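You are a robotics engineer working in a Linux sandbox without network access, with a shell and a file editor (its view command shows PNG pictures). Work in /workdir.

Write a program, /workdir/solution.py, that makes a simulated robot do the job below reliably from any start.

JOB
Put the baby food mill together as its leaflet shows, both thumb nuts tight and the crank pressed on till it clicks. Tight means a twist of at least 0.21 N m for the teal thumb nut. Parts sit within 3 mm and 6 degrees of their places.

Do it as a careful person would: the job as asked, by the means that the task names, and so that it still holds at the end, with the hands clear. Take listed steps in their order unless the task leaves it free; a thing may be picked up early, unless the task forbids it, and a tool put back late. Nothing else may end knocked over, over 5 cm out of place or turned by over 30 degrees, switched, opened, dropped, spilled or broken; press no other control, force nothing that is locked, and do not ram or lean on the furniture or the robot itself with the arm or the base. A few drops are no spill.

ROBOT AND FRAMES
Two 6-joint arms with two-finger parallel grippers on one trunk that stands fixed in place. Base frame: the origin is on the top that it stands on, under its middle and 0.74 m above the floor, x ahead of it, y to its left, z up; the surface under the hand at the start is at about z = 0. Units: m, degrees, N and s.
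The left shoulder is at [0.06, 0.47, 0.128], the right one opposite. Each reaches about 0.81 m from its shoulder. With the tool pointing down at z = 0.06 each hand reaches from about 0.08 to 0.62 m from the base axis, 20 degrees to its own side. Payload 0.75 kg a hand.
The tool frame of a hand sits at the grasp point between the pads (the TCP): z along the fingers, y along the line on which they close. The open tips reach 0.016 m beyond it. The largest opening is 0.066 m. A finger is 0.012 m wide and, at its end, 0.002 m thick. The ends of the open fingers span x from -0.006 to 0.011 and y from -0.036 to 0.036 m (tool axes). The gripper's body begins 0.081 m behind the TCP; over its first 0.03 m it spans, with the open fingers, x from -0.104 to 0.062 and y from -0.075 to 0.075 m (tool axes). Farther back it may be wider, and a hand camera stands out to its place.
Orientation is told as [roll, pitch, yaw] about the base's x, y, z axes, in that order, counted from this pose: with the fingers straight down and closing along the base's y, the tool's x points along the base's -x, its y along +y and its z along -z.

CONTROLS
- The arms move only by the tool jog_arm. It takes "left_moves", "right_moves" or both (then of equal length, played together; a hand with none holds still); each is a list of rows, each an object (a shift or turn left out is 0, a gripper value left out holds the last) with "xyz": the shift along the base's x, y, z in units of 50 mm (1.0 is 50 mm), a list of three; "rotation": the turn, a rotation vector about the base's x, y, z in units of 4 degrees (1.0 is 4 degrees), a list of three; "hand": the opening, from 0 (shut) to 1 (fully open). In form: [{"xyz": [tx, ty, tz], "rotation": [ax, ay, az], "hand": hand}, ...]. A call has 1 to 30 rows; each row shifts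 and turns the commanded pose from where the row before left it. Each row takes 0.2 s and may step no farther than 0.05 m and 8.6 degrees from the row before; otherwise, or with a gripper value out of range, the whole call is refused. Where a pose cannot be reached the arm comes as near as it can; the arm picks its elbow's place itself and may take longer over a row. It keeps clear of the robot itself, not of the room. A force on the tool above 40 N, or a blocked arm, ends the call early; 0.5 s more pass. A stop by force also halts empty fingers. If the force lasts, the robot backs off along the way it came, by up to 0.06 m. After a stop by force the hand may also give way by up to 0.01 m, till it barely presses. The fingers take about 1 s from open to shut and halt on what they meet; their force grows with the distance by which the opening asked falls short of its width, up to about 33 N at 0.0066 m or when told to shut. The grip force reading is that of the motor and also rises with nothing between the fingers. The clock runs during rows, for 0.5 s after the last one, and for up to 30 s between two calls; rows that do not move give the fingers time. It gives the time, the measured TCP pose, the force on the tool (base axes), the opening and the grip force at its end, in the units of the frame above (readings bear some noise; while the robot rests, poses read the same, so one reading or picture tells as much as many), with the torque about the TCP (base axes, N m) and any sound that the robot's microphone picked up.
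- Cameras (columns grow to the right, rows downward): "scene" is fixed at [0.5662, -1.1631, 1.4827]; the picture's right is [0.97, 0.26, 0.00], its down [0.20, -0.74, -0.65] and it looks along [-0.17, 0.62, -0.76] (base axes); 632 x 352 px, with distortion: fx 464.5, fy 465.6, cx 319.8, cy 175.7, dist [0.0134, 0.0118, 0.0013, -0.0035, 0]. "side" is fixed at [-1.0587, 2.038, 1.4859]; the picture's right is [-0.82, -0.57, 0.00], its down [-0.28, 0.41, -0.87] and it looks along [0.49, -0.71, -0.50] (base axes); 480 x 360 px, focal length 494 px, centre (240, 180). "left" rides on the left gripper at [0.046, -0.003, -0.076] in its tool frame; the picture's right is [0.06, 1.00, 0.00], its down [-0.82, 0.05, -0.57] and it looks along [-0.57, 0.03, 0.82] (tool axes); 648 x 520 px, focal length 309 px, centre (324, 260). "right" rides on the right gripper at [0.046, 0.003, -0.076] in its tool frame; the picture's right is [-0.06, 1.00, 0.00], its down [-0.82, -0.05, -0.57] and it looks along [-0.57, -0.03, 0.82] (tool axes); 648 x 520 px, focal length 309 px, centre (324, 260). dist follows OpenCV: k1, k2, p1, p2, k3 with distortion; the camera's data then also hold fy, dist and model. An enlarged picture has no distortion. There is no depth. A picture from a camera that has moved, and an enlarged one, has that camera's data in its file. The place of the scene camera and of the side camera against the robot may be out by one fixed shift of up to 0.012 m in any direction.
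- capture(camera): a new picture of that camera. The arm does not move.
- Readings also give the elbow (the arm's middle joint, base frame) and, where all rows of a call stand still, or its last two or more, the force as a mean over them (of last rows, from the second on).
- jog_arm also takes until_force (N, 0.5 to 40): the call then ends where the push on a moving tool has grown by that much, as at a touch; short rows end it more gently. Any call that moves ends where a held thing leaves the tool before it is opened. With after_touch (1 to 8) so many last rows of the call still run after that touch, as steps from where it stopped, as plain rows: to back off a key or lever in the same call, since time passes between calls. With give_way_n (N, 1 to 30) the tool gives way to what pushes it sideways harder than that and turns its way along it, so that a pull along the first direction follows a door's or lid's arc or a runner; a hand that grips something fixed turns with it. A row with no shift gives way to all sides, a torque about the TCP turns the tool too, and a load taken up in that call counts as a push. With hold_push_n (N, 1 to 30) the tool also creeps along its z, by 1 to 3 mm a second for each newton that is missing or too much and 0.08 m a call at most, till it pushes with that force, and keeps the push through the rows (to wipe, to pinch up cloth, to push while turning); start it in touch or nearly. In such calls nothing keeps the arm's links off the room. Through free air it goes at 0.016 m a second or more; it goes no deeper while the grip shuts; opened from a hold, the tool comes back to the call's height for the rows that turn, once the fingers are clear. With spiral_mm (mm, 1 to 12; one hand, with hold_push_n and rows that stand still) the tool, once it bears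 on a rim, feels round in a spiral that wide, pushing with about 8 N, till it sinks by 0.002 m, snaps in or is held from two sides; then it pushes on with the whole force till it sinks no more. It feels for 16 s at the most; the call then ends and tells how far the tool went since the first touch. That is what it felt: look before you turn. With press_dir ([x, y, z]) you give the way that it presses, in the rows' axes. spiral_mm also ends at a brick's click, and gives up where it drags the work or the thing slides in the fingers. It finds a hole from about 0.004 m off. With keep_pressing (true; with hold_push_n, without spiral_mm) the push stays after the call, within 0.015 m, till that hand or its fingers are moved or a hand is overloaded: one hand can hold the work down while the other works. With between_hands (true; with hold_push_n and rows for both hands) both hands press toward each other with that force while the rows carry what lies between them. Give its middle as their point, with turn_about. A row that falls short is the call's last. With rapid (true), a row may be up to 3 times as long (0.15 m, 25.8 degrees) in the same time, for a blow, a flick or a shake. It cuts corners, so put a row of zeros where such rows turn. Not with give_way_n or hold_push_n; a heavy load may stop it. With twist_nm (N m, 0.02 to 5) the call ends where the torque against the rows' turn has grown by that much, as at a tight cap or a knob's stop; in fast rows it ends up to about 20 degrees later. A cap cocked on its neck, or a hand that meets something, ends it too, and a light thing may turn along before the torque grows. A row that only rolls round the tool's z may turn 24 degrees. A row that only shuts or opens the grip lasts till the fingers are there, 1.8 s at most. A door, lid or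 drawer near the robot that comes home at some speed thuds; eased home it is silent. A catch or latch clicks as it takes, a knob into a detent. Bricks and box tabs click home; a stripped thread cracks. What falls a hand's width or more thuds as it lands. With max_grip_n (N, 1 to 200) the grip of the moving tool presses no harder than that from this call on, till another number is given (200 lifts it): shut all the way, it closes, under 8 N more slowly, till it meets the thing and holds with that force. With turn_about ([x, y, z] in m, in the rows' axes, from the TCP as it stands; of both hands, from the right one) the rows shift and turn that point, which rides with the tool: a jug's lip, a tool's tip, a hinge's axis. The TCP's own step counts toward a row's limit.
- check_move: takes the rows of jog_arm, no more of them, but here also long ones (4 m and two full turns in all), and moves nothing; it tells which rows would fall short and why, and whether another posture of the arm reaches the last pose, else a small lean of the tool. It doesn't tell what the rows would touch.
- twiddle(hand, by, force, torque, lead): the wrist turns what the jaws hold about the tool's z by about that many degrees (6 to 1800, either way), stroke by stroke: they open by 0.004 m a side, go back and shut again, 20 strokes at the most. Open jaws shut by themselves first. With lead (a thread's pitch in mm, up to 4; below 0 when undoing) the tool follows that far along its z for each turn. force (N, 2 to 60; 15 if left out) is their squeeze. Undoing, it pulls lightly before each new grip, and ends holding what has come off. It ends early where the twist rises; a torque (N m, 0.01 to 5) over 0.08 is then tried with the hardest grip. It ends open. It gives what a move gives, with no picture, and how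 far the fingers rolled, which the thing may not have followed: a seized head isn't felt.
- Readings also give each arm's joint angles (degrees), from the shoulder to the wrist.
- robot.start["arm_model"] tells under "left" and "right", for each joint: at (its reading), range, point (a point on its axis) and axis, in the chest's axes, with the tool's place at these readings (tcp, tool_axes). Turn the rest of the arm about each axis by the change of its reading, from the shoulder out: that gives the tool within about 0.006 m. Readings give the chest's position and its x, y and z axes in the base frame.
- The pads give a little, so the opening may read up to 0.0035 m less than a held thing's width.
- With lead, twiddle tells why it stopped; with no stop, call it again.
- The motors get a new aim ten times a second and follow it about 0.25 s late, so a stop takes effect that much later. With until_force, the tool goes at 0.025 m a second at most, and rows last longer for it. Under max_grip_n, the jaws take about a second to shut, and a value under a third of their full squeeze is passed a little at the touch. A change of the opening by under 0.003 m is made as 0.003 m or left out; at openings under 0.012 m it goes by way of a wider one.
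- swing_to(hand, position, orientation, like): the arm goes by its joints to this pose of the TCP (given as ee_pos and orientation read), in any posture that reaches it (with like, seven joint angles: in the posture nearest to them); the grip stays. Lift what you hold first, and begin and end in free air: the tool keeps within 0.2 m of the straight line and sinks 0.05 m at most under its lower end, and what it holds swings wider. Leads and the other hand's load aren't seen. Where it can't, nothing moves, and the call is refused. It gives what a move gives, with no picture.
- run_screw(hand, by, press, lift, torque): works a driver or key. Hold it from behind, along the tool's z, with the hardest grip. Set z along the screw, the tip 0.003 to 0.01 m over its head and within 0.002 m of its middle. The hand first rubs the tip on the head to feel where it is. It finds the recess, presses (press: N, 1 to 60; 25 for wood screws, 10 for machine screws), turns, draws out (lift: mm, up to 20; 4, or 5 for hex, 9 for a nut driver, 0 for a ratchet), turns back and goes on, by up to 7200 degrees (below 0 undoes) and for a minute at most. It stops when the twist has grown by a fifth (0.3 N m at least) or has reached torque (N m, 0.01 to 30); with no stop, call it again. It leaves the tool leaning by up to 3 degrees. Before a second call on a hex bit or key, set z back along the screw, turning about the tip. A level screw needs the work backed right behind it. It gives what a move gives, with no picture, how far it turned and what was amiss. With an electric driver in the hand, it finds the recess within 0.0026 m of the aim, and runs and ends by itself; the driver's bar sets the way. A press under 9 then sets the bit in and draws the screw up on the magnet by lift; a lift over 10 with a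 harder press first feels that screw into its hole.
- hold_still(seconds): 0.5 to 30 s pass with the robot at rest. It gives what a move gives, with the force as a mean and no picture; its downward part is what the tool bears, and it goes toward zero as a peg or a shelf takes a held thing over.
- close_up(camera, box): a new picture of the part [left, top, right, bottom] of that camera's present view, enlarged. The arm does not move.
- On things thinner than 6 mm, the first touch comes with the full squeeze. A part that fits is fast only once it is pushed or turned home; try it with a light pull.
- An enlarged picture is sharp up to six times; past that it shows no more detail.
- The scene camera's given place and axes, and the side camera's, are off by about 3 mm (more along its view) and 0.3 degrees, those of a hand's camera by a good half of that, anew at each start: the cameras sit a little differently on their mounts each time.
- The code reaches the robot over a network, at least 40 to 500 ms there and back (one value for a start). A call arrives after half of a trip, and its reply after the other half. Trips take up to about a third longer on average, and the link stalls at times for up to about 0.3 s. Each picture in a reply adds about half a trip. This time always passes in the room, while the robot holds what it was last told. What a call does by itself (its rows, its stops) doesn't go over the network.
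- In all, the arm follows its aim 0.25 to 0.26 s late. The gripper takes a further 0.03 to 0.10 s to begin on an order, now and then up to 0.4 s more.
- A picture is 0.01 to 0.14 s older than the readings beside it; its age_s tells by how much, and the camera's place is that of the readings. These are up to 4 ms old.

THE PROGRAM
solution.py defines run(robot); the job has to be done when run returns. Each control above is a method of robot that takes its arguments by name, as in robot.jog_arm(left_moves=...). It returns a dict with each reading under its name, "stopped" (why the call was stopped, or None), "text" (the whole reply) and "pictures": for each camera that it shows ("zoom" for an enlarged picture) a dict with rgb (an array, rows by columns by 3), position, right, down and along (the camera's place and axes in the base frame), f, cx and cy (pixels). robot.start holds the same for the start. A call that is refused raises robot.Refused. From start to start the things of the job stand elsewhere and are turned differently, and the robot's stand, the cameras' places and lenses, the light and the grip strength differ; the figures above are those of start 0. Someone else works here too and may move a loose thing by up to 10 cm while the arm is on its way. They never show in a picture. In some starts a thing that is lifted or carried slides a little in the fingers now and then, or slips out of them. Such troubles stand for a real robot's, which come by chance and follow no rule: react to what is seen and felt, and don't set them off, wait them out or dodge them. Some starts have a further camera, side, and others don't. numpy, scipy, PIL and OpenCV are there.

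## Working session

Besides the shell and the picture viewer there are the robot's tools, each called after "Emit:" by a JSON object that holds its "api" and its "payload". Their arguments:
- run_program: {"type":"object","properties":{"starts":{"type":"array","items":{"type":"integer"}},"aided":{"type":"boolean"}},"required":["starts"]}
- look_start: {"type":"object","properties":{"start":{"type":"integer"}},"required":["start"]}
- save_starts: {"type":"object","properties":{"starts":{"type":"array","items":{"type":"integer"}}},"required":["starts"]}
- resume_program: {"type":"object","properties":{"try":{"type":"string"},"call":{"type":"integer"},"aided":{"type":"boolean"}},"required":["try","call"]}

Start 0 reads:
clock: 0.0
left_ee_pos: [0.2803, 0.0675, 0.2656]
left_orientation: [0.8, 0.4, -0.3]
left_wrist_force: [0.7, -0.6, -0.6]
left_wrist_torque: [0.03, 0.01, 0.03]
left_grip_width: 0.066
left_grasp_force: 0.1
left_joint angles: [61.3, 23.6, 0.0, 49.6, 0.0, 107.7, 61.0]
left_elbow: [0.1441, 0.3169, 0.3789]
right_ee_pos: [0.3972, -0.2648, 0.2228]
right_orientation: [-0.6, 0.6, 0.1]
right_wrist_force: [0.2, 0.0, 0.3]
right_wrist_torque: [0.02, 0.04, 0.0]
right_grip_width: 0.066
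right_grasp_force: 0.0
right_joint angles: [31.4, 7.4, 0.0, 81.7, -0.1, 91.8, 31.2]
right_elbow: [0.1432, -0.419, 0.4179]
chest position: [0.0001, 0.0, 0.1281]
chest axes: [[1.0, 0.0, 0.0], [0.0, 1.0, 0.0], [0.0, 0.0, 1.0]]
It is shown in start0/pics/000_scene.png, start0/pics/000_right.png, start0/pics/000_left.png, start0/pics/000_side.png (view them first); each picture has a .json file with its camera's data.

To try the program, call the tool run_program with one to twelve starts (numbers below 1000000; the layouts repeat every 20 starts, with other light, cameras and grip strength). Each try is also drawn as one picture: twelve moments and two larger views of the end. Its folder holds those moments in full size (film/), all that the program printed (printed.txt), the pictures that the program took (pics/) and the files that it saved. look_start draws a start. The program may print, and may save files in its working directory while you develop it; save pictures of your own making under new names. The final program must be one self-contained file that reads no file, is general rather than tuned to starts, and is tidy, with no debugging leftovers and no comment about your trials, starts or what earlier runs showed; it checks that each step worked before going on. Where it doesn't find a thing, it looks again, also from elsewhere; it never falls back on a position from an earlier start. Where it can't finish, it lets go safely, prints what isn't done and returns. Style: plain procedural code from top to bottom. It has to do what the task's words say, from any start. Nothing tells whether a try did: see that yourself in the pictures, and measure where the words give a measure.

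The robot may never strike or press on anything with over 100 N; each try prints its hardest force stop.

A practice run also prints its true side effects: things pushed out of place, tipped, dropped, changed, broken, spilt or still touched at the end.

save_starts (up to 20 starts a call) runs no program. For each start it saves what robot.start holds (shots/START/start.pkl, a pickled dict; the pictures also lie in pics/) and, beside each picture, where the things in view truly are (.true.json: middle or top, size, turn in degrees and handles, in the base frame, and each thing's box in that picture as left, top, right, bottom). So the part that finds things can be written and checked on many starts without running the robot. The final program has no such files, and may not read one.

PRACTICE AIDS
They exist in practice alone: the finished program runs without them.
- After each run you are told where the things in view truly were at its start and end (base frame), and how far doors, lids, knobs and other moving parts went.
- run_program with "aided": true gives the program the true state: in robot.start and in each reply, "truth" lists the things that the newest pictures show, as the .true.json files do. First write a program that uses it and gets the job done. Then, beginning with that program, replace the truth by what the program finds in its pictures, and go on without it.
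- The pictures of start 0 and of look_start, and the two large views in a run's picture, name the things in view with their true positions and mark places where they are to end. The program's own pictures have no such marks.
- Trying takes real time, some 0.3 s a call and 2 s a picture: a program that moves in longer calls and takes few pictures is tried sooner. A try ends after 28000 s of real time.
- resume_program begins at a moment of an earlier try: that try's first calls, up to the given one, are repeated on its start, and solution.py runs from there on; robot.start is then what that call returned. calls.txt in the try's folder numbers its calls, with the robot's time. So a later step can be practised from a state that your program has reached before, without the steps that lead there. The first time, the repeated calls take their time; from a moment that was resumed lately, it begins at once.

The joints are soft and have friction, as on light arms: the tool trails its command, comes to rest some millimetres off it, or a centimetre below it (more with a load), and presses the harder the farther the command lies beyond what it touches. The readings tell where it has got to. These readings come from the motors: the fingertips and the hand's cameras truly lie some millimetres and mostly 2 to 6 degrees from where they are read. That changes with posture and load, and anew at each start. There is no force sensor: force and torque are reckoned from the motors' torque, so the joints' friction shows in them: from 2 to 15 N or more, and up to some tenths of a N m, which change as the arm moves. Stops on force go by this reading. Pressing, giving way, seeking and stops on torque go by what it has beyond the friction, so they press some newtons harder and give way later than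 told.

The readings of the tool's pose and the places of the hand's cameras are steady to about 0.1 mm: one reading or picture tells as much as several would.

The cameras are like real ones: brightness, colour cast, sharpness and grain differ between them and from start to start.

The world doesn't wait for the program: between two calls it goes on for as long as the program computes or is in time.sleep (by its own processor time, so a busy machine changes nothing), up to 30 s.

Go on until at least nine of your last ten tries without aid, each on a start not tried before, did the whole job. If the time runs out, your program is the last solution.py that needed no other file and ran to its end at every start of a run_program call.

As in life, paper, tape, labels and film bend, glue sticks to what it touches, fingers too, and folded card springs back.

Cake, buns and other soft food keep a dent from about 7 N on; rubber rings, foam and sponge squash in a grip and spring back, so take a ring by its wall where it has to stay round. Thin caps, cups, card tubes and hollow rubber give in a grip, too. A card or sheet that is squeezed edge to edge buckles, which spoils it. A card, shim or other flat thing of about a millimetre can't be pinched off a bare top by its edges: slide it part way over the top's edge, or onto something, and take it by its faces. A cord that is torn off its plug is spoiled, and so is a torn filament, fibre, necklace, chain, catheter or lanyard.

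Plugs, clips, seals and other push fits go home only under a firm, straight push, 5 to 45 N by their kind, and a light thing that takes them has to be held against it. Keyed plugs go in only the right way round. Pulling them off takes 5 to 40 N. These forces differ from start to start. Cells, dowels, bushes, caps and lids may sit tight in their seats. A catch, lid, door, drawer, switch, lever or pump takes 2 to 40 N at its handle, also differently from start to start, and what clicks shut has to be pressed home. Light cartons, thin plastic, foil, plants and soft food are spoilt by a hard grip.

```bash
cd /workdir; ls -laR . | head -50; nproc; free -g; python3 -c "import cv2, numpy, scipy; print(cv2.__version__, numpy.__version__, scipy.__version__)"; for f in start0/pics/*.json; do echo $f; cat $f; echo; done
```

```text
.:
total 16
drwxr-xr-x  4 agent agent 4096 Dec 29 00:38 .
drwxr-xr-x 22 root  root  4096 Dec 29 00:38 ..
drwxr-xr-x  2 agent agent 4096 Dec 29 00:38 pics
drwxr-xr-x  3 agent agent 4096 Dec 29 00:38 start0

./pics:
total 8
drwxr-xr-x 2 agent agent 4096 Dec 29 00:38 .
drwxr-xr-x 4 agent agent 4096 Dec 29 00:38 ..

./start0:
total 12
drwxr-xr-x 3 agent agent 4096 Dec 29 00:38 .
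drwxr-xr-x 4 agent agent 4096 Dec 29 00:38 ..
drwxr-xr-x 2 agent agent 4096 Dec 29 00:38 pics

./start0/pics:
total 1500
drwxr-xr-x 2 agent agent   4096 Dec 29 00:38 .
drwxr-xr-x 3 agent agent   4096 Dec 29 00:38 ..
-rw-r--r-- 1 agent agent    197 Jan  1  1970 000_left.json
-rw-r--r-- 1 agent agent 439628 Jan  1  1970 000_left.png
-rw-r--r-- 1 agent agent    197 Jan  1  1970 000_right.json
-rw-r--r-- 1 agent agent 362539 Jan  1  1970 000_right.png
-rw-r--r-- 1 agent agent    274 Jan  1  1970 000_scene.json
-rw-r--r-- 1 agent agent 385889 Jan  1  1970 000_scene.png
-rw-r--r-- 1 agent agent    199 Jan  1  1970 000_side.json
-rw-r--r-- 1 agent agent 312755 Jan  1  1970 000_side.png
2
               total        used        free      shared  buff/cache   available
Mem:               3           0           3           0           0           3
Swap:              0           0           0
4.12.0 2.3.5 1.16.1
start0/pics/000_left.json
{"position": [0.2348, 0.0637, 0.3422], "right": [-0.0542, 0.9984, 0.0144], "down": [0.8212, 0.0364, 0.5694], "along": [0.568, 0.0427, -0.8219], "f": 309.4, "cx": 324.0, "cy": 260.0, "age_s": 0.023}
start0/pics/000_right.json
{"position": [0.352, -0.2623, 0.2996], "right": [0.0581, 0.9983, -0.0107], "down": [0.823, -0.0419, 0.5664], "along": [0.565, -0.0418, -0.824], "f": 309.4, "cx": 324.0, "cy": 260.0, "age_s": 0.039}
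start0/pics/000_scene.json
{"position": [0.5662, -1.1631, 1.4827], "right": [0.9652, 0.2615, 0.0], "down": [0.1997, -0.737, -0.6458], "along": [-0.1689, 0.6233, -0.7635], "f": 464.5, "cx": 319.8, "cy": 175.7, "fy": 465.6, "dist": [0.0134, 0.0118, 0.0013, -0.0035, 0], "model": "radial", "age_s": 0.11}
start0/pics/000_side.json
{"position": [-1.0587, 2.038, 1.4859], "right": [-0.8226, -0.5687, 0.0], "down": [-0.2831, 0.4094, -0.8673], "along": [0.4932, -0.7134, -0.4977], "f": 494.5, "cx": 240.0, "cy": 180.0, "age_s": 0.063}
```

View /workdir/start0/pics/000_scene.png

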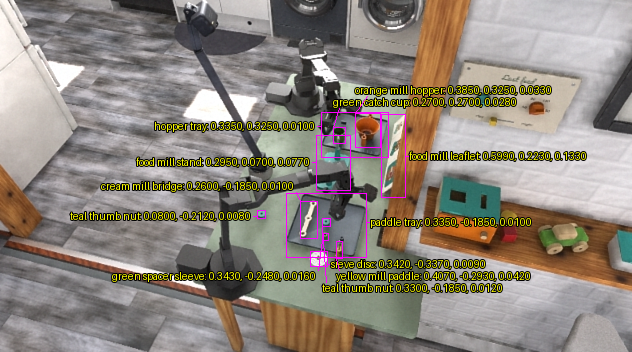

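View /workdir/start0/pics/000_right.png

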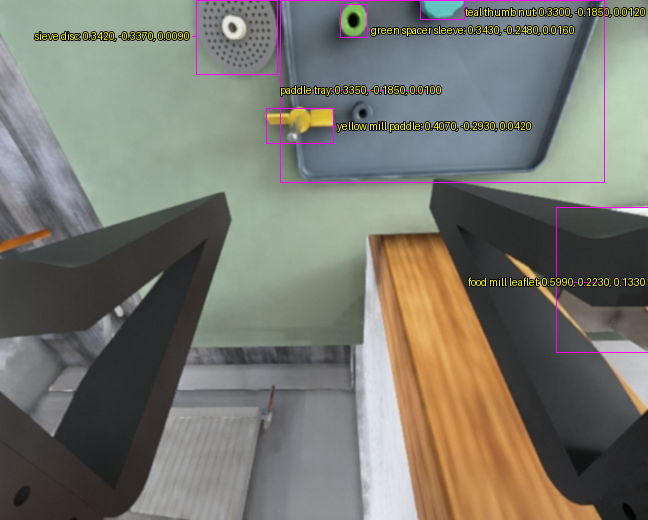

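View /workdir/start0/pics/000_left.png

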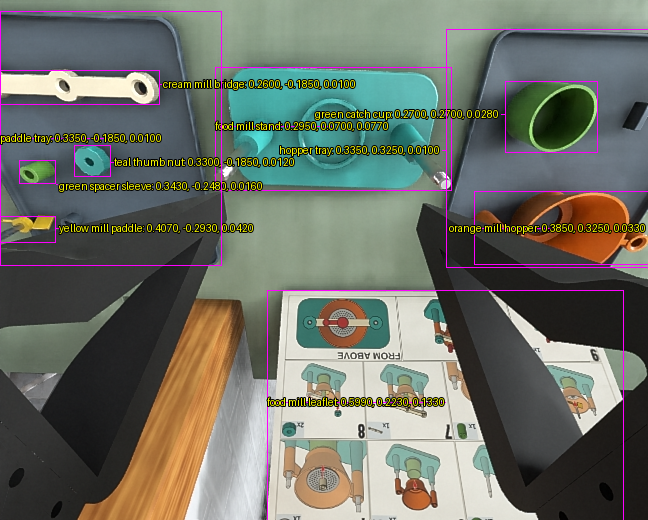

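View /workdir/start0/pics/000_side.png

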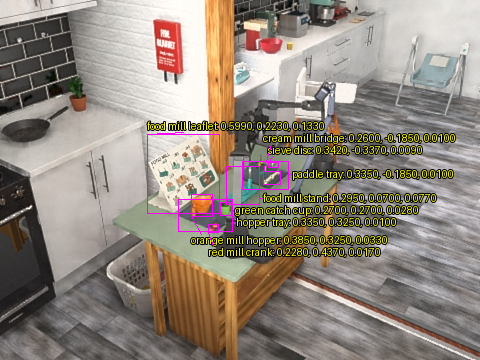

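Emit:
{"api": "save_starts", "payload": {"starts": [0,1,2,3,4,5,6,7,8,9,10,11,12,13,14,15,16,17,18,19]}}

```text
shots/0: start.pkl, pics/000_scene.true.json, pics/000_right.true.json, pics/000_left.true.json, pics/000_side.true.json
shots/1: start.pkl, pics/000_scene.true.json, pics/000_right.true.json, pics/000_left.true.json, pics/000_side.true.json
shots/2: start.pkl, pics/000_scene.true.json, pics/000_right.true.json, pics/000_left.true.json, pics/000_side.true.json
shots/3: start.pkl, pics/000_scene.true.json, pics/000_right.true.json, pics/000_left.true.json, pics/000_side.true.json
shots/4: start.pkl, pics/000_scene.true.json, pics/000_right.true.json, pics/000_left.true.json, pics/000_side.true.json
shots/5: start.pkl, pics/000_scene.true.json, pics/000_right.true.json, pics/000_left.true.json, pics/000_side.true.json
shots/6: start.pkl, pics/000_scene.true.json, pics/000_right.true.json, pics/000_left.true.json, pics/000_side.true.json
shots/7: start.pkl, pics/000_scene.true.json, pics/000_right.true.json, pics/000_left.true.json, pics/000_side.true.json
shots/8: start.pkl, pics/000_scene.true.json, pics/000_right.true.json, pics/000_left.true.json, pics/000_side.true.json
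shots/9: start.pkl, pics/000_scene.true.json, pics/000_right.true.json, pics/000_left.true.json, pics/000_side.true.json
shots/10: start.pkl, pics/000_scene.true.json, pics/000_right.true.json, pics/000_left.true.json, pics/000_side.true.json
shots/11: start.pkl, pics/000_scene.true.json, pics/000_right.true.json, pics/000_left.true.json, pics/000_side.true.json
shots/12: start.pkl, pics/000_scene.true.json, pics/000_right.true.json, pics/000_left.true.json, pics/000_side.true.json
shots/13: start.pkl, pics/000_scene.true.json, pics/000_right.true.json, pics/000_left.true.json, pics/000_side.true.json
shots/14: start.pkl, pics/000_scene.true.json, pics/000_right.true.json, pics/000_left.true.json, pics/000_side.true.json
shots/15: start.pkl, pics/000_scene.true.json, pics/000_right.true.json, pics/000_left.true.json, pics/000_side.true.json
shots/16: start.pkl, pics/000_scene.true.json, pics/000_right.true.json, pics/000_left.true.json, pics/000_side.true.json
shots/17: start.pkl, pics/000_scene.true.json, pics/000_right.true.json, pics/000_left.true.json, pics/000_side.true.json
shots/18: start.pkl, pics/000_scene.true.json, pics/000_right.true.json, pics/000_left.true.json, pics/000_side.true.json
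shots/19: start.pkl, pics/000_scene.true.json, pics/000_right.true.json, pics/000_left.true.json, pics/000_side.true.json
```

Emit:
{"api": "look_start", "payload": {"start": 1}}

```text
clock: 0.0
left_ee_pos: [0.2876, 0.0148, 0.2213]
left_orientation: [0.8, 0.5, -0.3]
left_wrist_force: [-0.3, 0.0, 0.0]
left_wrist_torque: [0.02, 0.01, 0.03]
left_grip_width: 0.0659
left_grasp_force: 0.0
left_joint angles: [63.4, 36.1, 0.0, 37.3, 0.1, 107.6, 63.0]
left_elbow: [0.1609, 0.269, 0.335]
right_ee_pos: [0.3818, -0.3794, 0.279]
right_orientation: [-0.3, 0.8, 0.1]
right_wrist_force: [0.4, -0.8, 0.3]
right_wrist_torque: [0.0, -0.01, -0.01]
right_grip_width: 0.0659
right_grasp_force: 0.0
right_joint angles: [15.8, -3.5, 0.0, 84.4, -0.1, 100.0, 15.7]
right_elbow: [0.0988, -0.4591, 0.431]
chest position: [-0.0002, -0.0, 0.128]
chest axes: [[1.0, 0.0, 0.0], [0.0, 1.0, 0.0], [0.0, 0.0, 1.0]]
pictures: runs/002_start1/pics/000_scene.png, runs/002_start1/pics/000_right.png, runs/002_start1/pics/000_left.png, runs/002_start1/pics/000_side.png
```

```bash
cd /workdir; cat shots/0/pics/000_scene.true.json; echo; python3 -c "
import pickle
s=pickle.load(open('shots/0/start.pkl','rb'))
for k,v in s.items():
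    if k=='pictures':
        for c,p in v.items(): print(c,{a:(b.shape if a=='rgb' else b) for a,b in p.items()})
    else: print(k,repr(v))
"
```

```text
{"time_s": 0.0, "things": [{"name": "food mill stand", "centre": [0.295, 0.07, 0.077], "size": [0.2, 0.11, 0.154], "yaw": -90.0, "tilt": 0, "foot_top_z": [0.0, 0.154], "box": [316, 135, 350, 190]}, {"name": "green catch cup", "centre": [0.27, 0.27, 0.028], "size": [0.054, 0.054, 0.048], "yaw": -90.0, "tilt": 0, "foot_top_z": [0.004, 0.052], "box": [333, 127, 345, 143]}, {"name": "orange mill hopper", "centre": [0.385, 0.325, 0.033], "size": [0.165, 0.105, 0.057], "yaw": -90.0, "tilt": 0, "foot_top_z": [0.004, 0.061], "box": [355, 113, 380, 147]}, {"name": "sieve disc", "centre": [0.342, -0.337, 0.009], "size": [0.062, 0.062, 0.017], "yaw": 27.0, "tilt": 0, "foot_top_z": [0.0, 0.017], "box": [310, 251, 327, 266]}, {"name": "yellow mill paddle", "centre": [0.407, -0.293, 0.042], "size": [0.056, 0.018, 0.076], "yaw": -91.0, "tilt": 0, "foot_top_z": [0.004, 0.08], "box": [336, 241, 342, 258]}, {"name": "green spacer sleeve", "centre": [0.343, -0.248, 0.016], "size": [0.018, 0.018, 0.025], "yaw": 99.0, "tilt": 0, "foot_top_z": [0.004, 0.029], "box": [322, 233, 328, 240]}, {"name": "cream mill bridge", "centre": [0.26, -0.185, 0.01], "size": [0.17, 0.026, 0.012], "yaw": -90.0, "tilt": 0, "foot_top_z": [0.004, 0.016], "box": [300, 201, 317, 238]}, {"name": "teal thumb nut", "centre": [0.33, -0.185, 0.012], "size": [0.03, 0.03, 0.016], "yaw": -90.0, "tilt": 0, "foot_top_z": [0.004, 0.02], "box": [322, 218, 330, 226]}, {"name": "teal thumb nut", "centre": [0.08, -0.212, 0.008], "size": [0.03, 0.03, 0.016], "yaw": -130.0, "tilt": 0, "foot_top_z": [0.0, 0.016], "box": [257, 210, 265, 218]}, {"name": "red mill crank", "centre":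 [0.228, 0.437, 0.017], "size": [0.056, 0.025, 0.045], "yaw": 125.0, "tilt": 90, "foot_top_z": [0.004, 0.03]}, {"name": "paddle tray", "centre": [0.335, -0.185, 0.01], "size": [0.23, 0.26, 0.02], "yaw": -90.0, "tilt": 0, "foot_top_z": [0.0, 0.02], "box": [286, 193, 366, 257]}, {"name": "hopper tray", "centre": [0.335, 0.325, 0.01], "size": [0.23, 0.26, 0.02], "yaw": -90.0, "tilt": 0, "foot_top_z": [0.0, 0.02], "box": [321, 112, 388, 157]}, {"name": "food mill leaflet", "centre": [0.599, 0.223, 0.133], "size": [0.42, 0.193, 0.265], "yaw": -88.0, "tilt": 0, "foot_top_z": [0.0, 0.265], "box": [381, 114, 405, 197]}]}
stopped None
text 'clock: 0.0\nleft_ee_pos: [0.2803, 0.0675, 0.2656]\nleft_orientation: [0.8, 0.4, -0.3]\nleft_wrist_force: [0.7, -0.6, -0.6]\nleft_wrist_torque: [0.03, 0.01, 0.03]\nleft_grip_width: 0.066\nleft_grasp_force: 0.1\nleft_joint angles: [61.3, 23.6, 0.0, 49.6, 0.0, 107.7, 61.0]\nleft_elbow: [0.1441, 0.3169, 0.3789]\nright_ee_pos: [0.3972, -0.2648, 0.2228]\nright_orientation: [-0.6, 0.6, 0.1]\nright_wrist_force: [0.2, 0.0, 0.3]\nright_wrist_torque: [0.02, 0.04, 0.0]\nright_grip_width: 0.066\nright_grasp_force: 0.0\nright_joint angles: [31.4, 7.4, 0.0, 81.7, -0.1, 91.8, 31.2]\nright_elbow: [0.1432, -0.419, 0.4179]\nchest position: [0.0001, 0.0, 0.1281]\nchest axes: [[1.0, 0.0, 0.0], [0.0, 1.0, 0.0], [0.0, 0.0, 1.0]]'
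clock 0.0
left_ee_pos [0.2803, 0.0675, 0.2656]
left_orientation [0.8, 0.4, -0.3]
left_wrist_force [0.7, -0.6, -0.6]
left_wrist_torque [0.03, 0.01, 0.03]
left_grip_width 0.066
left_grasp_force 0.1
left_joint angles [61.3, 23.6, 0.0, 49.6, 0.0, 107.7, 61.0]
left_elbow [0.1441, 0.3169, 0.3789]
right_ee_pos [0.3972, -0.2648, 0.2228]
right_orientation [-0.6, 0.6, 0.1]
right_wrist_force [0.2, 0.0, 0.3]
right_wrist_torque [0.02, 0.04, 0.0]
right_grip_width 0.066
right_grasp_force 0.0
right_joint angles [31.4, 7.4, 0.0, 81.7, -0.1, 91.8, 31.2]
right_elbow [0.1432, -0.419, 0.4179]
chest position [0.0001, 0.0, 0.1281]
chest axes [[1.0, 0.0, 0.0], [0.0, 1.0, 0.0], [0.0, 0.0, 1.0]]
scene {'position': array([ 0.5662, -1.1631,  1.4827]), 'right': array([0.9652, 0.2615, 0.    ]), 'down': array([ 0.1997, -0.737 , -0.6458]), 'along': array([-0.1689,  0.6233, -0.7635]), 'f': 464.5, 'cx': 319.8, 'cy': 175.7, 'fy': 465.6, 'dist': array([ 0.0134,  0.0118,  0.0013, -0.0035,  0.    ]), 'model': 'radial', 'age_s': 0.11, 'rgb': (352, 632, 3)}
right {'position': array([ 0.352 , -0.2623,  0.2996]), 'right': array([ 0.0581,  0.9983, -0.0107]), 'down': array([ 0.823 , -0.0419,  0.5664]), 'along': array([ 0.565 , -0.0418, -0.824 ]), 'f': 309.4, 'cx': 324.0, 'cy': 260.0, 'age_s': 0.039, 'rgb': (520, 648, 3)}
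left {'position': array([0.2348, 0.0637, 0.3422]), 'right': array([-0.0542,  0.9984,  0.0144]), 'down': array([0.8212, 0.0364, 0.5694]), 'along': array([ 0.568 ,  0.0427, -0.8219]), 'f': 309.4, 'cx': 324.0, 'cy': 260.0, 'age_s': 0.023, 'rgb': (520, 648, 3)}
side {'position': array([-1.0587,  2.038 ,  1.4859]), 'right': array([-0.8226, -0.5687,  0.    ]), 'down': array([-0.2831,  0.4094, -0.8673]), 'along': array([ 0.4932, -0.7134, -0.4977]), 'f': 494.5, 'cx': 240.0, 'cy': 180.0, 'age_s': 0.063, 'rgb': (360, 480, 3)}
arm_model {'left': {'at': [61.33, 23.62, 0.0, 49.65, 0.01, 107.68, 60.96], 'range': [[-175.0, 175.0], [-104.0, 70.0], [0.0, 0.0], [2.0, 178.0], [-175.0, 175.0], [-105.0, 126.0], [-175.0, 175.0]], 'point': [[0.06, 0.47, -0.048], [0.06, 0.47, 0.0], [0.06, 0.47, 0.0], [0.1439, 0.3167, 0.2511], [0.2358, 0.1486, 0.3086], [0.2817, 0.0646, 0.3374], [0.2809, 0.0661, 0.2327]], 'axis': [[0.0, 0.0, -1.0], [0.8774, 0.4798, 0.0], [0.0, 0.0, 0.0], [0.8774, 0.4798, 0.0], [-0.4595, 0.8402, -0.2879], [0.8774, 0.4798, -0.0002], [0.0081, -0.0143, 0.9999]], 'slides': [False, False, False, False, False, False, False], 'tcp': [0.2802, 0.0675, 0.1377], 'tool_axes': [[-1.0, 0.0056, 0.0074], [0.0057, 0.9999, 0.0143], [-0.0073, 0.0143, -0.9999]]}, 'right': {'at': [31.36, 7.39, 0.0, 81.69, -0.13, 91.78, 31.19], 'range': [[-175.0, 175.0], [-104.0, 70.0], [0.0, 0.0], [2.0, 178.0], [-175.0, 175.0], [-105.0, 126.0], [-175.0, 175.0]], 'point': [[0.06, -0.47, -0.048], [0.06, -0.47, 0.0], [0.06, -0.47, 0.0], [0.1434, -0.4192, 0.2899], [0.3141, -0.3151, 0.2931], [0.3995, -0.2631, 0.2947], [0.3983, -0.2641, 0.19]], 'axis': [[0.0, 0.0, 1.0], [-0.5205, 0.8539, 0.0], [0.0, 0.0, 0.0], [-0.5205, 0.8539, 0.0], [0.8538, 0.5204, 0.0162], [-0.5204, 0.8539, -0.0023], [-0.0116, -0.0097, -0.9999]], 'slides':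 [False, False, False, False, False, False, False], 'tcp': [0.3973, -0.265, 0.095], 'tool_axes': [[-0.9999, -0.0022, 0.0108], [-0.0023, 1.0, -0.0097], [-0.0108, -0.0097, -0.9999]]}}
```

```bash
cd /workdir; python3 -c "
import json,glob
for i in range(20):
    d={}
    for f in glob.glob(f'shots/{i}/pics/*.true.json'):
        j=json.load(open(f))
        if i==0 and 'scene' in f: print(type(j))
        L=j if isinstance(j,list) else j.get('things',j)
        for t in L:
            d.setdefault(t['name'],{})
            key=json.dumps({k:v for k,v in t.items() if k not in('box','name')})
            d[t['name']][key]=1
    print('---',i)
    for n in sorted(d):
        for k in d[n]: print('  ',n,k)
" | head -120
```

```text
<class 'dict'>
--- 0
   cream mill bridge {"centre": [0.26, -0.185, 0.01], "size": [0.17, 0.026, 0.012], "yaw": -90.0, "tilt": 0, "foot_top_z": [0.004, 0.016]}
   food mill leaflet {"centre": [0.599, 0.223, 0.133], "size": [0.42, 0.193, 0.265], "yaw": -88.0, "tilt": 0, "foot_top_z": [0.0, 0.265]}
   food mill stand {"centre": [0.295, 0.07, 0.077], "size": [0.2, 0.11, 0.154], "yaw": -90.0, "tilt": 0, "foot_top_z": [0.0, 0.154]}
   green catch cup {"centre": [0.27, 0.27, 0.028], "size": [0.054, 0.054, 0.048], "yaw": -90.0, "tilt": 0, "foot_top_z": [0.004, 0.052]}
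   green spacer sleeve {"centre": [0.343, -0.248, 0.016], "size": [0.018, 0.018, 0.025], "yaw": 99.0, "tilt": 0, "foot_top_z": [0.004, 0.029]}
   hopper tray {"centre": [0.335, 0.325, 0.01], "size": [0.23, 0.26, 0.02], "yaw": -90.0, "tilt": 0, "foot_top_z": [0.0, 0.02]}
   orange mill hopper {"centre": [0.385, 0.325, 0.033], "size": [0.165, 0.105, 0.057], "yaw": -90.0, "tilt": 0, "foot_top_z": [0.004, 0.061]}
   paddle tray {"centre": [0.335, -0.185, 0.01], "size": [0.23, 0.26, 0.02], "yaw": -90.0, "tilt": 0, "foot_top_z": [0.0, 0.02]}
   red mill crank {"centre": [0.228, 0.437, 0.017], "size": [0.056, 0.025, 0.045], "yaw": 125.0, "tilt": 90, "foot_top_z": [0.004, 0.03]}
   sieve disc {"centre": [0.342, -0.337, 0.009], "size": [0.062, 0.062, 0.017], "yaw": 27.0, "tilt": 0, "foot_top_z": [0.0, 0.017]}
   teal thumb nut {"centre": [0.33, -0.185, 0.012], "size": [0.03, 0.03, 0.016], "yaw": -90.0, "tilt": 0, "foot_top_z": [0.004, 0.02]}
   teal thumb nut {"centre": [0.08, -0.212, 0.008], "size": [0.03, 0.03, 0.016], "yaw": -130.0, "tilt": 0, "foot_top_z": [0.0, 0.016]}
   yellow mill paddle {"centre": [0.407, -0.293, 0.042], "size": [0.056, 0.018, 0.076], "yaw": -91.0, "tilt": 0, "foot_top_z": [0.004, 0.08]}
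--- 1
   cream mill bridge {"centre": [0.26, -0.235, 0.01], "size": [0.17, 0.026, 0.012], "yaw": -90.0, "tilt": 0, "foot_top_z": [0.004, 0.016]}
   food mill leaflet {"centre": [0.588, 0.139, 0.133], "size": [0.42, 0.193, 0.265], "yaw": -88.0, "tilt": 0, "foot_top_z": [0.0, 0.265]}
   food mill stand {"centre": [0.295, 0.02, 0.077], "size": [0.2, 0.11, 0.154], "yaw": -90.0, "tilt": 0, "foot_top_z": [0.0, 0.154]}
   green catch cup {"centre": [0.277, 0.432, 0.024], "size": [0.054, 0.054, 0.048], "yaw": -123.0, "tilt": 0, "foot_top_z": [0.0, 0.048]}
   green spacer sleeve {"centre": [0.396, -0.325, 0.016], "size": [0.018, 0.018, 0.025], "yaw": -18.0, "tilt": 0, "foot_top_z": [0.004, 0.029]}
   hopper tray {"centre": [0.335, 0.275, 0.01], "size": [0.23, 0.26, 0.02], "yaw": -90.0, "tilt": 0, "foot_top_z": [0.0, 0.02]}
   orange mill hopper {"centre": [0.385, 0.275, 0.033], "size": [0.165, 0.105, 0.057], "yaw": -90.0, "tilt": 0, "foot_top_z": [0.004, 0.061]}
   paddle tray {"centre": [0.335, -0.235, 0.01], "size": [0.23, 0.26, 0.02], "yaw": -90.0, "tilt": 0, "foot_top_z": [0.0, 0.02]}
   red mill crank {"centre": [0.22, 0.31, 0.017], "size": [0.056, 0.025, 0.045], "yaw": -161.0, "tilt": 90, "foot_top_z": [0.004, 0.03]}
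   sieve disc {"centre": [0.367, -0.259, 0.013], "size": [0.062, 0.062, 0.017], "yaw": -88.0, "tilt": 0, "foot_top_z": [0.004, 0.021]}
   teal thumb nut {"centre": [0.106, -0.264, 0.008], "size": [0.03, 0.03, 0.016], "yaw": 98.0, "tilt": 0, "foot_top_z": [0.0, 0.016]}
   teal thumb nut {"centre": [0.321, -0.37, 0.008], "size": [0.03, 0.03, 0.016], "yaw": 167.0, "tilt": 0, "foot_top_z": [0.0, 0.016]}
   yellow mill paddle {"centre": [0.413, -0.385, 0.038], "size": [0.056, 0.018, 0.076], "yaw": -96.0, "tilt": 0, "foot_top_z": [0.0, 0.076]}
--- 2
   cream mill bridge {"centre": [0.21, -0.235, 0.01], "size": [0.17, 0.026, 0.012], "yaw": -90.0, "tilt": 0, "foot_top_z": [0.004, 0.016]}
   food mill leaflet {"centre": [0.546, 0.174, 0.133], "size": [0.42, 0.193, 0.265], "yaw": -89.0, "tilt": 0, "foot_top_z": [0.0, 0.265]}
   food mill stand {"centre": [0.245, 0.02, 0.077], "size": [0.2, 0.11, 0.154], "yaw": -90.0, "tilt": 0, "foot_top_z": [0.0, 0.154]}
   green catch cup {"centre": [0.22, 0.22, 0.028], "size": [0.054, 0.054, 0.048], "yaw": -90.0, "tilt": 0, "foot_top_z": [0.004, 0.052]}
   green spacer sleeve {"centre": [0.311, -0.348, 0.017], "size": [0.018, 0.018, 0.025], "yaw": 45.0, "tilt": 0, "foot_top_z": [0.005, 0.03]}
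   hopper tray {"centre": [0.285, 0.275, 0.01], "size": [0.23, 0.26, 0.02], "yaw": -90.0, "tilt": 0, "foot_top_z": [0.0, 0.02]}
   orange mill hopper {"centre": [0.367, 0.338, 0.033], "size": [0.165, 0.105, 0.057], "yaw": -85.0, "tilt": 0, "foot_top_z": [0.004, 0.061]}
   paddle tray {"centre": [0.285, -0.235, 0.01], "size": [0.23, 0.26, 0.02], "yaw": -90.0, "tilt": 0, "foot_top_z": [0.0, 0.02]}
   red mill crank {"centre": [0.21, 0.38, 0.017], "size": [0.056, 0.025, 0.045], "yaw": 91.0, "tilt": 90, "foot_top_z": [0.004, 0.03]}
   sieve disc {"centre": [0.358, -0.204, 0.013], "size": [0.062, 0.062, 0.017], "yaw": 136.0, "tilt": 0, "foot_top_z": [0.004, 0.021]}
   teal thumb nut {"centre": [0.073, -0.293, 0.008], "size": [0.03, 0.03, 0.016], "yaw": 34.0, "tilt": 0, "foot_top_z": [0.0, 0.016]}
   teal thumb nut {"centre": [0.261, -0.315, 0.012], "size": [0.03, 0.03, 0.016], "yaw": 170.0, "tilt": 0, "foot_top_z": [0.004, 0.02]}
   yellow mill paddle {"centre": [0.434, -0.373, 0.038], "size": [0.056, 0.018, 0.076], "yaw": -102.0, "tilt": 0, "foot_top_z": [0.0, 0.076]}
--- 3
   cream mill bridge {"centre": [0.311, -0.261, 0.01], "size": [0.17, 0.026, 0.012], "yaw": -18.0, "tilt": 0, "foot_top_z": [0.004, 0.016]}
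   food mill leaflet {"centre": [0.599, 0.18, 0.133], "size": [0.42, 0.193, 0.265], "yaw": -93.0, "tilt": 0, "foot_top_z": [0.0, 0.265]}
   food mill stand {"centre": [0.295, 0.07, 0.077], "size": [0.2, 0.11, 0.154], "yaw": -90.0, "tilt": 0, "foot_top_z": [0.0, 0.154]}
   green catch cup {"centre": [0.27, 0.27, 0.028], "size": [0.054, 0.054, 0.048], "yaw": -90.0, "tilt": 0, "foot_top_z": [0.004, 0.052]}
   green spacer sleeve {"centre": [0.223, -0.13, 0.016], "size": [0.018, 0.018, 0.025], "yaw": -89.0, "tilt": 0, "foot_top_z": [0.004, 0.029]}
   hopper tray {"centre": [0.335, 0.325, 0.01], "size": [0.23, 0.26, 0.02], "yaw": -90.0, "tilt": 0, "foot_top_z": [0.0, 0.02]}
   orange mill hopper {"centre": [0.385, 0.325, 0.033], "size": [0.165, 0.105, 0.057], "yaw": -90.0, "tilt": 0, "foot_top_z": [0.004, 0.061]}
   paddle tray {"centre": [0.335, -0.185, 0.01], "size": [0.23, 0.26, 0.02], "yaw": -90.0, "tilt": 0, "foot_top_z": [0.0, 0.02]}
   red mill crank {"centre": [0.253, 0.365, 0.014], "size": [0.056, 0.025, 0.045], "yaw": 88.0, "tilt": 90, "foot_top_z": [-0.001, 0.03]}
   sieve disc {"centre": [0.405, -0.13, 0.013], "size": [0.062, 0.062, 0.017], "yaw": -90.0, "tilt": 0, "foot_top_z": [0.004, 0.021]}
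   teal thumb nut {"centre": [0.301, -0.188, 0.012], "size": [0.03, 0.03, 0.016], "yaw": -113.0, "tilt": 0, "foot_top_z": [0.004, 0.02]}
   teal thumb nut {"centre": [0.302, -0.359, 0.008], "size": [0.03, 0.03, 0.016], "yaw": 135.0, "tilt": 0, "foot_top_z": [0.0, 0.016]}
   yellow mill paddle {"centre": [0.47, -0.299, 0.038], "size": [0.056, 0.018, 0.076], "yaw": 45.0, "tilt": 0, "foot_top_z": [0.0, 0.076]}
--- 4
   cream mill bridge {"centre": [0.26, -0.185, 0.01], "size": [0.17, 0.026, 0.012], "yaw": -90.0, "tilt": 0, "foot_top_z": [0.004, 0.016]}
   food mill leaflet {"centre": [0.608, 0.194, 0.133], "size": [0.42, 0.193, 0.265], "yaw": -91.0, "tilt": 0, "foot_top_z": [0.0, 0.265]}
   food mill stand {"centre": [0.295, 0.07, 0.077], "size": [0.2, 0.11, 0.154], "yaw": -90.0, "tilt": 0, "foot_top_z": [0.0, 0.154]}
   green catch cup {"centre": [0.277, 0.479, 0.024], "size": [0.054, 0.054, 0.048], "yaw": -114.0, "tilt": 0, "foot_top_z": [0.0, 0.048]}
   green spacer sleeve {"centre": [0.372, -0.243, 0.016], "size": [0.018, 0.018, 0.025], "yaw": -74.0, "tilt": 0, "foot_top_z": [0.004, 0.029]}
   hopper tray {"centre": [0.335, 0.325, 0.01], "size": [0.23, 0.26, 0.02], "yaw": -90.0, "tilt": 0, "foot_top_z": [0.0, 0.02]}
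   orange mill hopper {"centre": [0.385, 0.325, 0.033], "size": [0.165, 0.105, 0.057], "yaw": -90.0, "tilt": 0, "foot_top_z": [0.004, 0.061]}
   paddle tray {"centre": [0.335, -0.185, 0.01], "size": [0.23, 0.26, 0.02], "yaw": -90.0, "tilt": 0, "foot_top_z": [0.0, 0.02]}
   red mill crank {"centre": [0.23, 0.371, 0.014], "size": [0.056, 0.025, 0.045], "yaw": -72.0, "tilt": 90, "foot_top_z": [-0.001, 0.03]}
   sieve disc {"centre": [0.405, -0.13, 0.013], "size": [0.062, 0.062, 0.017], "yaw": -90.0, "tilt": 0, "foot_top_z": [0.004, 0.021]}
   teal thumb nut {"centre": [0.33, -0.185, 0.012], "size": [0.03, 0.03, 0.016], "yaw": -90.0, "tilt": 0, "foot_top_z": [0.004, 0.02]}
   teal thumb nut {"centre": [0.301, -0.33, 0.008], "size": [0.03, 0.03, 0.016], "yaw": 118.0, "tilt": 0, "foot_top_z": [0.0, 0.016]}
   yellow mill paddle {"centre": [0.462, -0.349, 0.038], "size": [0.056, 0.018, 0.076], "yaw": -69.0, "tilt": 0, "foot_top_z": [0.0, 0.076]}
--- 5
   cream mill bridge {"centre": [0.26, -0.251, 0.01], "size": [0.17, 0.026, 0.012], "yaw": -90.0, "tilt": 0, "foot_top_z": [0.004, 0.016]}
   food mill leaflet {"centre": [0.587, 0.136, 0.133], "size": [0.42, 0.193, 0.265], "yaw": -92.0, "tilt": 0, "foot_top_z": [0.0, 0.265]}
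   food mill stand {"centre": [0.295, 0.02, 0.077], "size": [0.2, 0.11, 0.154], "yaw": -90.0, "tilt": 0, "foot_top_z": [0.0, 0.154]}
   green catch cup {"centre": [0.27, 0.22, 0.028], "size": [0.054, 0.054, 0.048], "yaw": -90.0, "tilt": 0, "foot_top_z": [0.004, 0.052]}
   green spacer sleeve {"centre": [0.307, -0.212, 0.016], "size": [0.018, 0.018, 0.025], "yaw": -160.0, "tilt": 0, "foot_top_z": [0.004, 0.029]}
   hopper tray {"centre": [0.335, 0.275, 0.01], "size": [0.23, 0.26, 0.02], "yaw": -90.0, "tilt": 0, "foot_top_z": [0.0, 0.02]}
   orange mill hopper {"centre": [0.385, 0.275, 0.033], "size": [0.165, 0.105, 0.057], "yaw": -90.0, "tilt": 0, "foot_top_z": [0.004, 0.061]}
   paddle tray {"centre": [0.335, -0.251, 0.01], "size": [0.23, 0.26, 0.02], "yaw": -90.0, "tilt": 0, "foot_top_z": [0.0, 0.02]}
   red mill crank {"centre": [0.291, 0.325, 0.014], "size": [0.056, 0.025, 0.045], "yaw": 137.0, "tilt": 90, "foot_top_z": [-0.001, 0.03]}
   sieve disc {"centre": [0.405, -0.195, 0.013], "size": [0.062, 0.062, 0.017], "yaw": -90.0, "tilt": 0, "foot_top_z": [0.004, 0.021]}
   teal thumb nut {"centre": [0.33, -0.25, 0.012], "size": [0.03, 0.03, 0.016], "yaw": -90.0, "tilt": 0, "foot_top_z": [0.004, 0.02]}
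   teal thumb nut {"centre": [0.326, -0.334, 0.012], "size": [0.03, 0.03, 0.016], "yaw": -75.0, "tilt": 0, "foot_top_z": [0.004, 0.02]}
   yellow mill paddle {"centre": [0.454, -0.33, 0.042], "size": [0.056, 0.018, 0.076], "yaw": 79.0, "tilt": 0, "foot_top_z": [0.004, 0.08]}
--- 6
   cream mill bridge {"centre": [0.26, -0.185, 0.01], "size": [0.17, 0.026, 0.012], "yaw": -90.0, "tilt": 0, "foot_top_z": [0.004, 0.016]}
   food mill leaflet {"centre": [0.588, 0.181, 0.133], "size": [0.42, 0.193, 0.265], "yaw": -91.0, "tilt": 0, "foot_top_z": [0.0, 0.265]}
   food mill stand {"centre": [0.295, 0.07, 0.077], "size": [0.2, 0.11, 0.154], "yaw": -90.0, "tilt": 0, "foot_top_z": [0.0, 0.154]}
   green catch cup {"centre": [0.27, 0.27, 0.028], "size": [0.054, 0.054, 0.048], "yaw": -90.0, "tilt": 0, "foot_top_z": [0.004, 0.052]}
   green spacer sleeve {"centre": [0.33, -0.125, 0.016], "size": [0.018, 0.018, 0.025], "yaw": -90.0, "tilt": 0, "foot_top_z": [0.004, 0.029]}
   hopper tray {"centre": [0.335, 0.325, 0.01], "size": [0.23, 0.26, 0.02], "yaw": -90.0, "tilt": 0, "foot_top_z": [0.0, 0.02]}
   orange mill hopper {"centre": [0.385, 0.325, 0.033], "size": [0.165, 0.105, 0.057], "yaw": -90.0, "tilt": 0, "foot_top_z": [0.004, 0.061]}
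   paddle tray {"centre": [0.335, -0.185, 0.01], "size": [0.23, 0.26, 0.02], "yaw": -90.0, "tilt": 0, "foot_top_z": [0.0, 0.02]}
   red mill crank {"centre": [0.216, 0.479, 0.01], "size": [0.056, 0.025, 0.045], "yaw": 4.0, "tilt": 90, "foot_top_z": [-0.005, 0.026]}
   sieve disc {"centre": [0.421, -0.125, 0.013], "size": [0.062, 0.062, 0.017], "yaw": 30.0, "tilt": 0, "foot_top_z": [0.004, 0.021]}
   teal thumb nut {"centre": [0.33, -0.185, 0.012], "size": [0.03, 0.03, 0.016], "yaw": -90.0, "tilt": 0, "foot_top_z": [0.004, 0.02]}
   teal thumb nut {"centre": [0.33, -0.245, 0.012], "size": [0.03, 0.03, 0.016], "yaw": -90.0, "tilt": 0, "foot_top_z": [0.004, 0.02]}
   yellow mill paddle {"centre": [0.428, -0.293, 0.042], "size": [0.056, 0.018, 0.076], "yaw": -126.0, "tilt": 0, "foot_top_z": [0.004, 0.08]}
--- 7
   cream mill bridge {"centre": [0.21, -0.235, 0.01], "size": [0.17, 0.026, 0.012], "yaw": -90.0, "tilt": 0, "foot_top_z": [0.004, 0.016]}
   food mill leaflet {"centre": [0.543, 0.17, 0.133], "size": [0.42, 0.193, 0.265], "yaw": -87.0, "tilt": 0, "foot_top_z": [0.0, 0.265]}
   food mill stand {"centre": [0.245, 0.02, 0.077], "size": [0.2, 0.11, 0.154], "yaw": -90.0, "tilt": 0, "foot_top_z": [0.0, 0.154]}
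   green catch cup {"centre": [0.22, 0.22, 0.028], "size": [0.054, 0.054, 0.048], "yaw": -90.0, "tilt": 0, "foot_top_z": [0.004, 0.052]}
   green spacer sleeve {"centre": [0.317, -0.289, 0.016], "size": [0.018, 0.018, 0.025], "yaw": 135.0, "tilt": 0, "foot_top_z": [0.004, 0.029]}
   hopper tray {"centre": [0.285, 0.275, 0.01], "size": [0.23, 0.26, 0.02], "yaw": -90.0, "tilt": 0, "foot_top_z": [0.0, 0.02]}
   orange mill hopper {"centre": [0.335, 0.275, 0.033], "size": [0.165, 0.105, 0.057], "yaw": -90.0, "tilt": 0, "foot_top_z": [0.004, 0.061]}
   paddle tray {"centre": [0.285, -0.235, 0.01], "size": [0.23, 0.26, 0.02], "yaw": -90.0, "tilt": 0, "foot_top_z": [0.0, 0.02]}
   red mill crank {"centre": [0.181, 0.348, 0.014], "size": [0.056, 0.025, 0.045], "yaw": -87.0, "tilt": 90, "foot_top_z": [-0.001, 0.03]}
   sieve disc {"centre": [0.355, -0.18, 0.013], "size": [0.062, 0.062, 0.017], "yaw": -90.0, "tilt": 0, "foot_top_z": [0.004, 0.021]}
   teal thumb nut {"centre": [0.28, -0.235, 0.012], "size": [0.03, 0.03, 0.016], "yaw": -90.0, "tilt": 0, "foot_top_z": [0.004, 0.02]}
   teal thumb nut {"centre": [0.262, -0.315, 0.012], "size": [0.03, 0.03, 0.016], "yaw": -44.0, "tilt": 0, "foot_top_z": [0.004, 0.02]}
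   yellow mill paddle {"centre": [0.382, -0.314, 0.042], "size": [0.056, 0.018, 0.076], "yaw": -119.0, "tilt": 0, "foot_top_z": [0.004, 0.08]}
--- 8
   cream mill bridge {"centre": [0.26, -0.185, 0.01], "size": [0.17, 0.026, 0.012], "yaw": -90.0, "tilt": 0, "foot_top_z": [0.004, 0.016]}
   food mill leaflet {"centre": [0.59, 0.243, 0.133], "size": [0.42, 0.193, 0.265], "yaw": -94.0, "tilt": 0, "foot_top_z": [0.0, 0.265]}
   food mill stand {"centre": [0.295, 0.07, 0.077], "size": [0.2, 0.11, 0.154], "yaw": -90.0, "tilt": 0, "foot_top_z": [0.0, 0.154]}
   green catch cup {"centre": [0.27, 0.27, 0.028], "size": [0.054, 0.054, 0.048], "yaw": -90.0, "tilt": 0, "foot_top_z": [0.004, 0.052]}
   green spacer sleeve {"centre": [0.391, -0.328, 0.012], "size": [0.018, 0.018, 0.025], "yaw": -159.0, "tilt": 0, "foot_top_z": [0.0, 0.025]}
   hopper tray {"centre": [0.335, 0.325, 0.01], "size": [0.23, 0.26, 0.02], "yaw": -90.0, "tilt": 0, "foot_top_z": [0.0, 0.02]}Traceback (most recent call last):
  File "<string>", line 15, in <module>
    for k in d[n]: print('  ',n,k)
                   ~~~~~^^^^^^^^^^
BrokenPipeError: [Errno 32] Broken pipe
```

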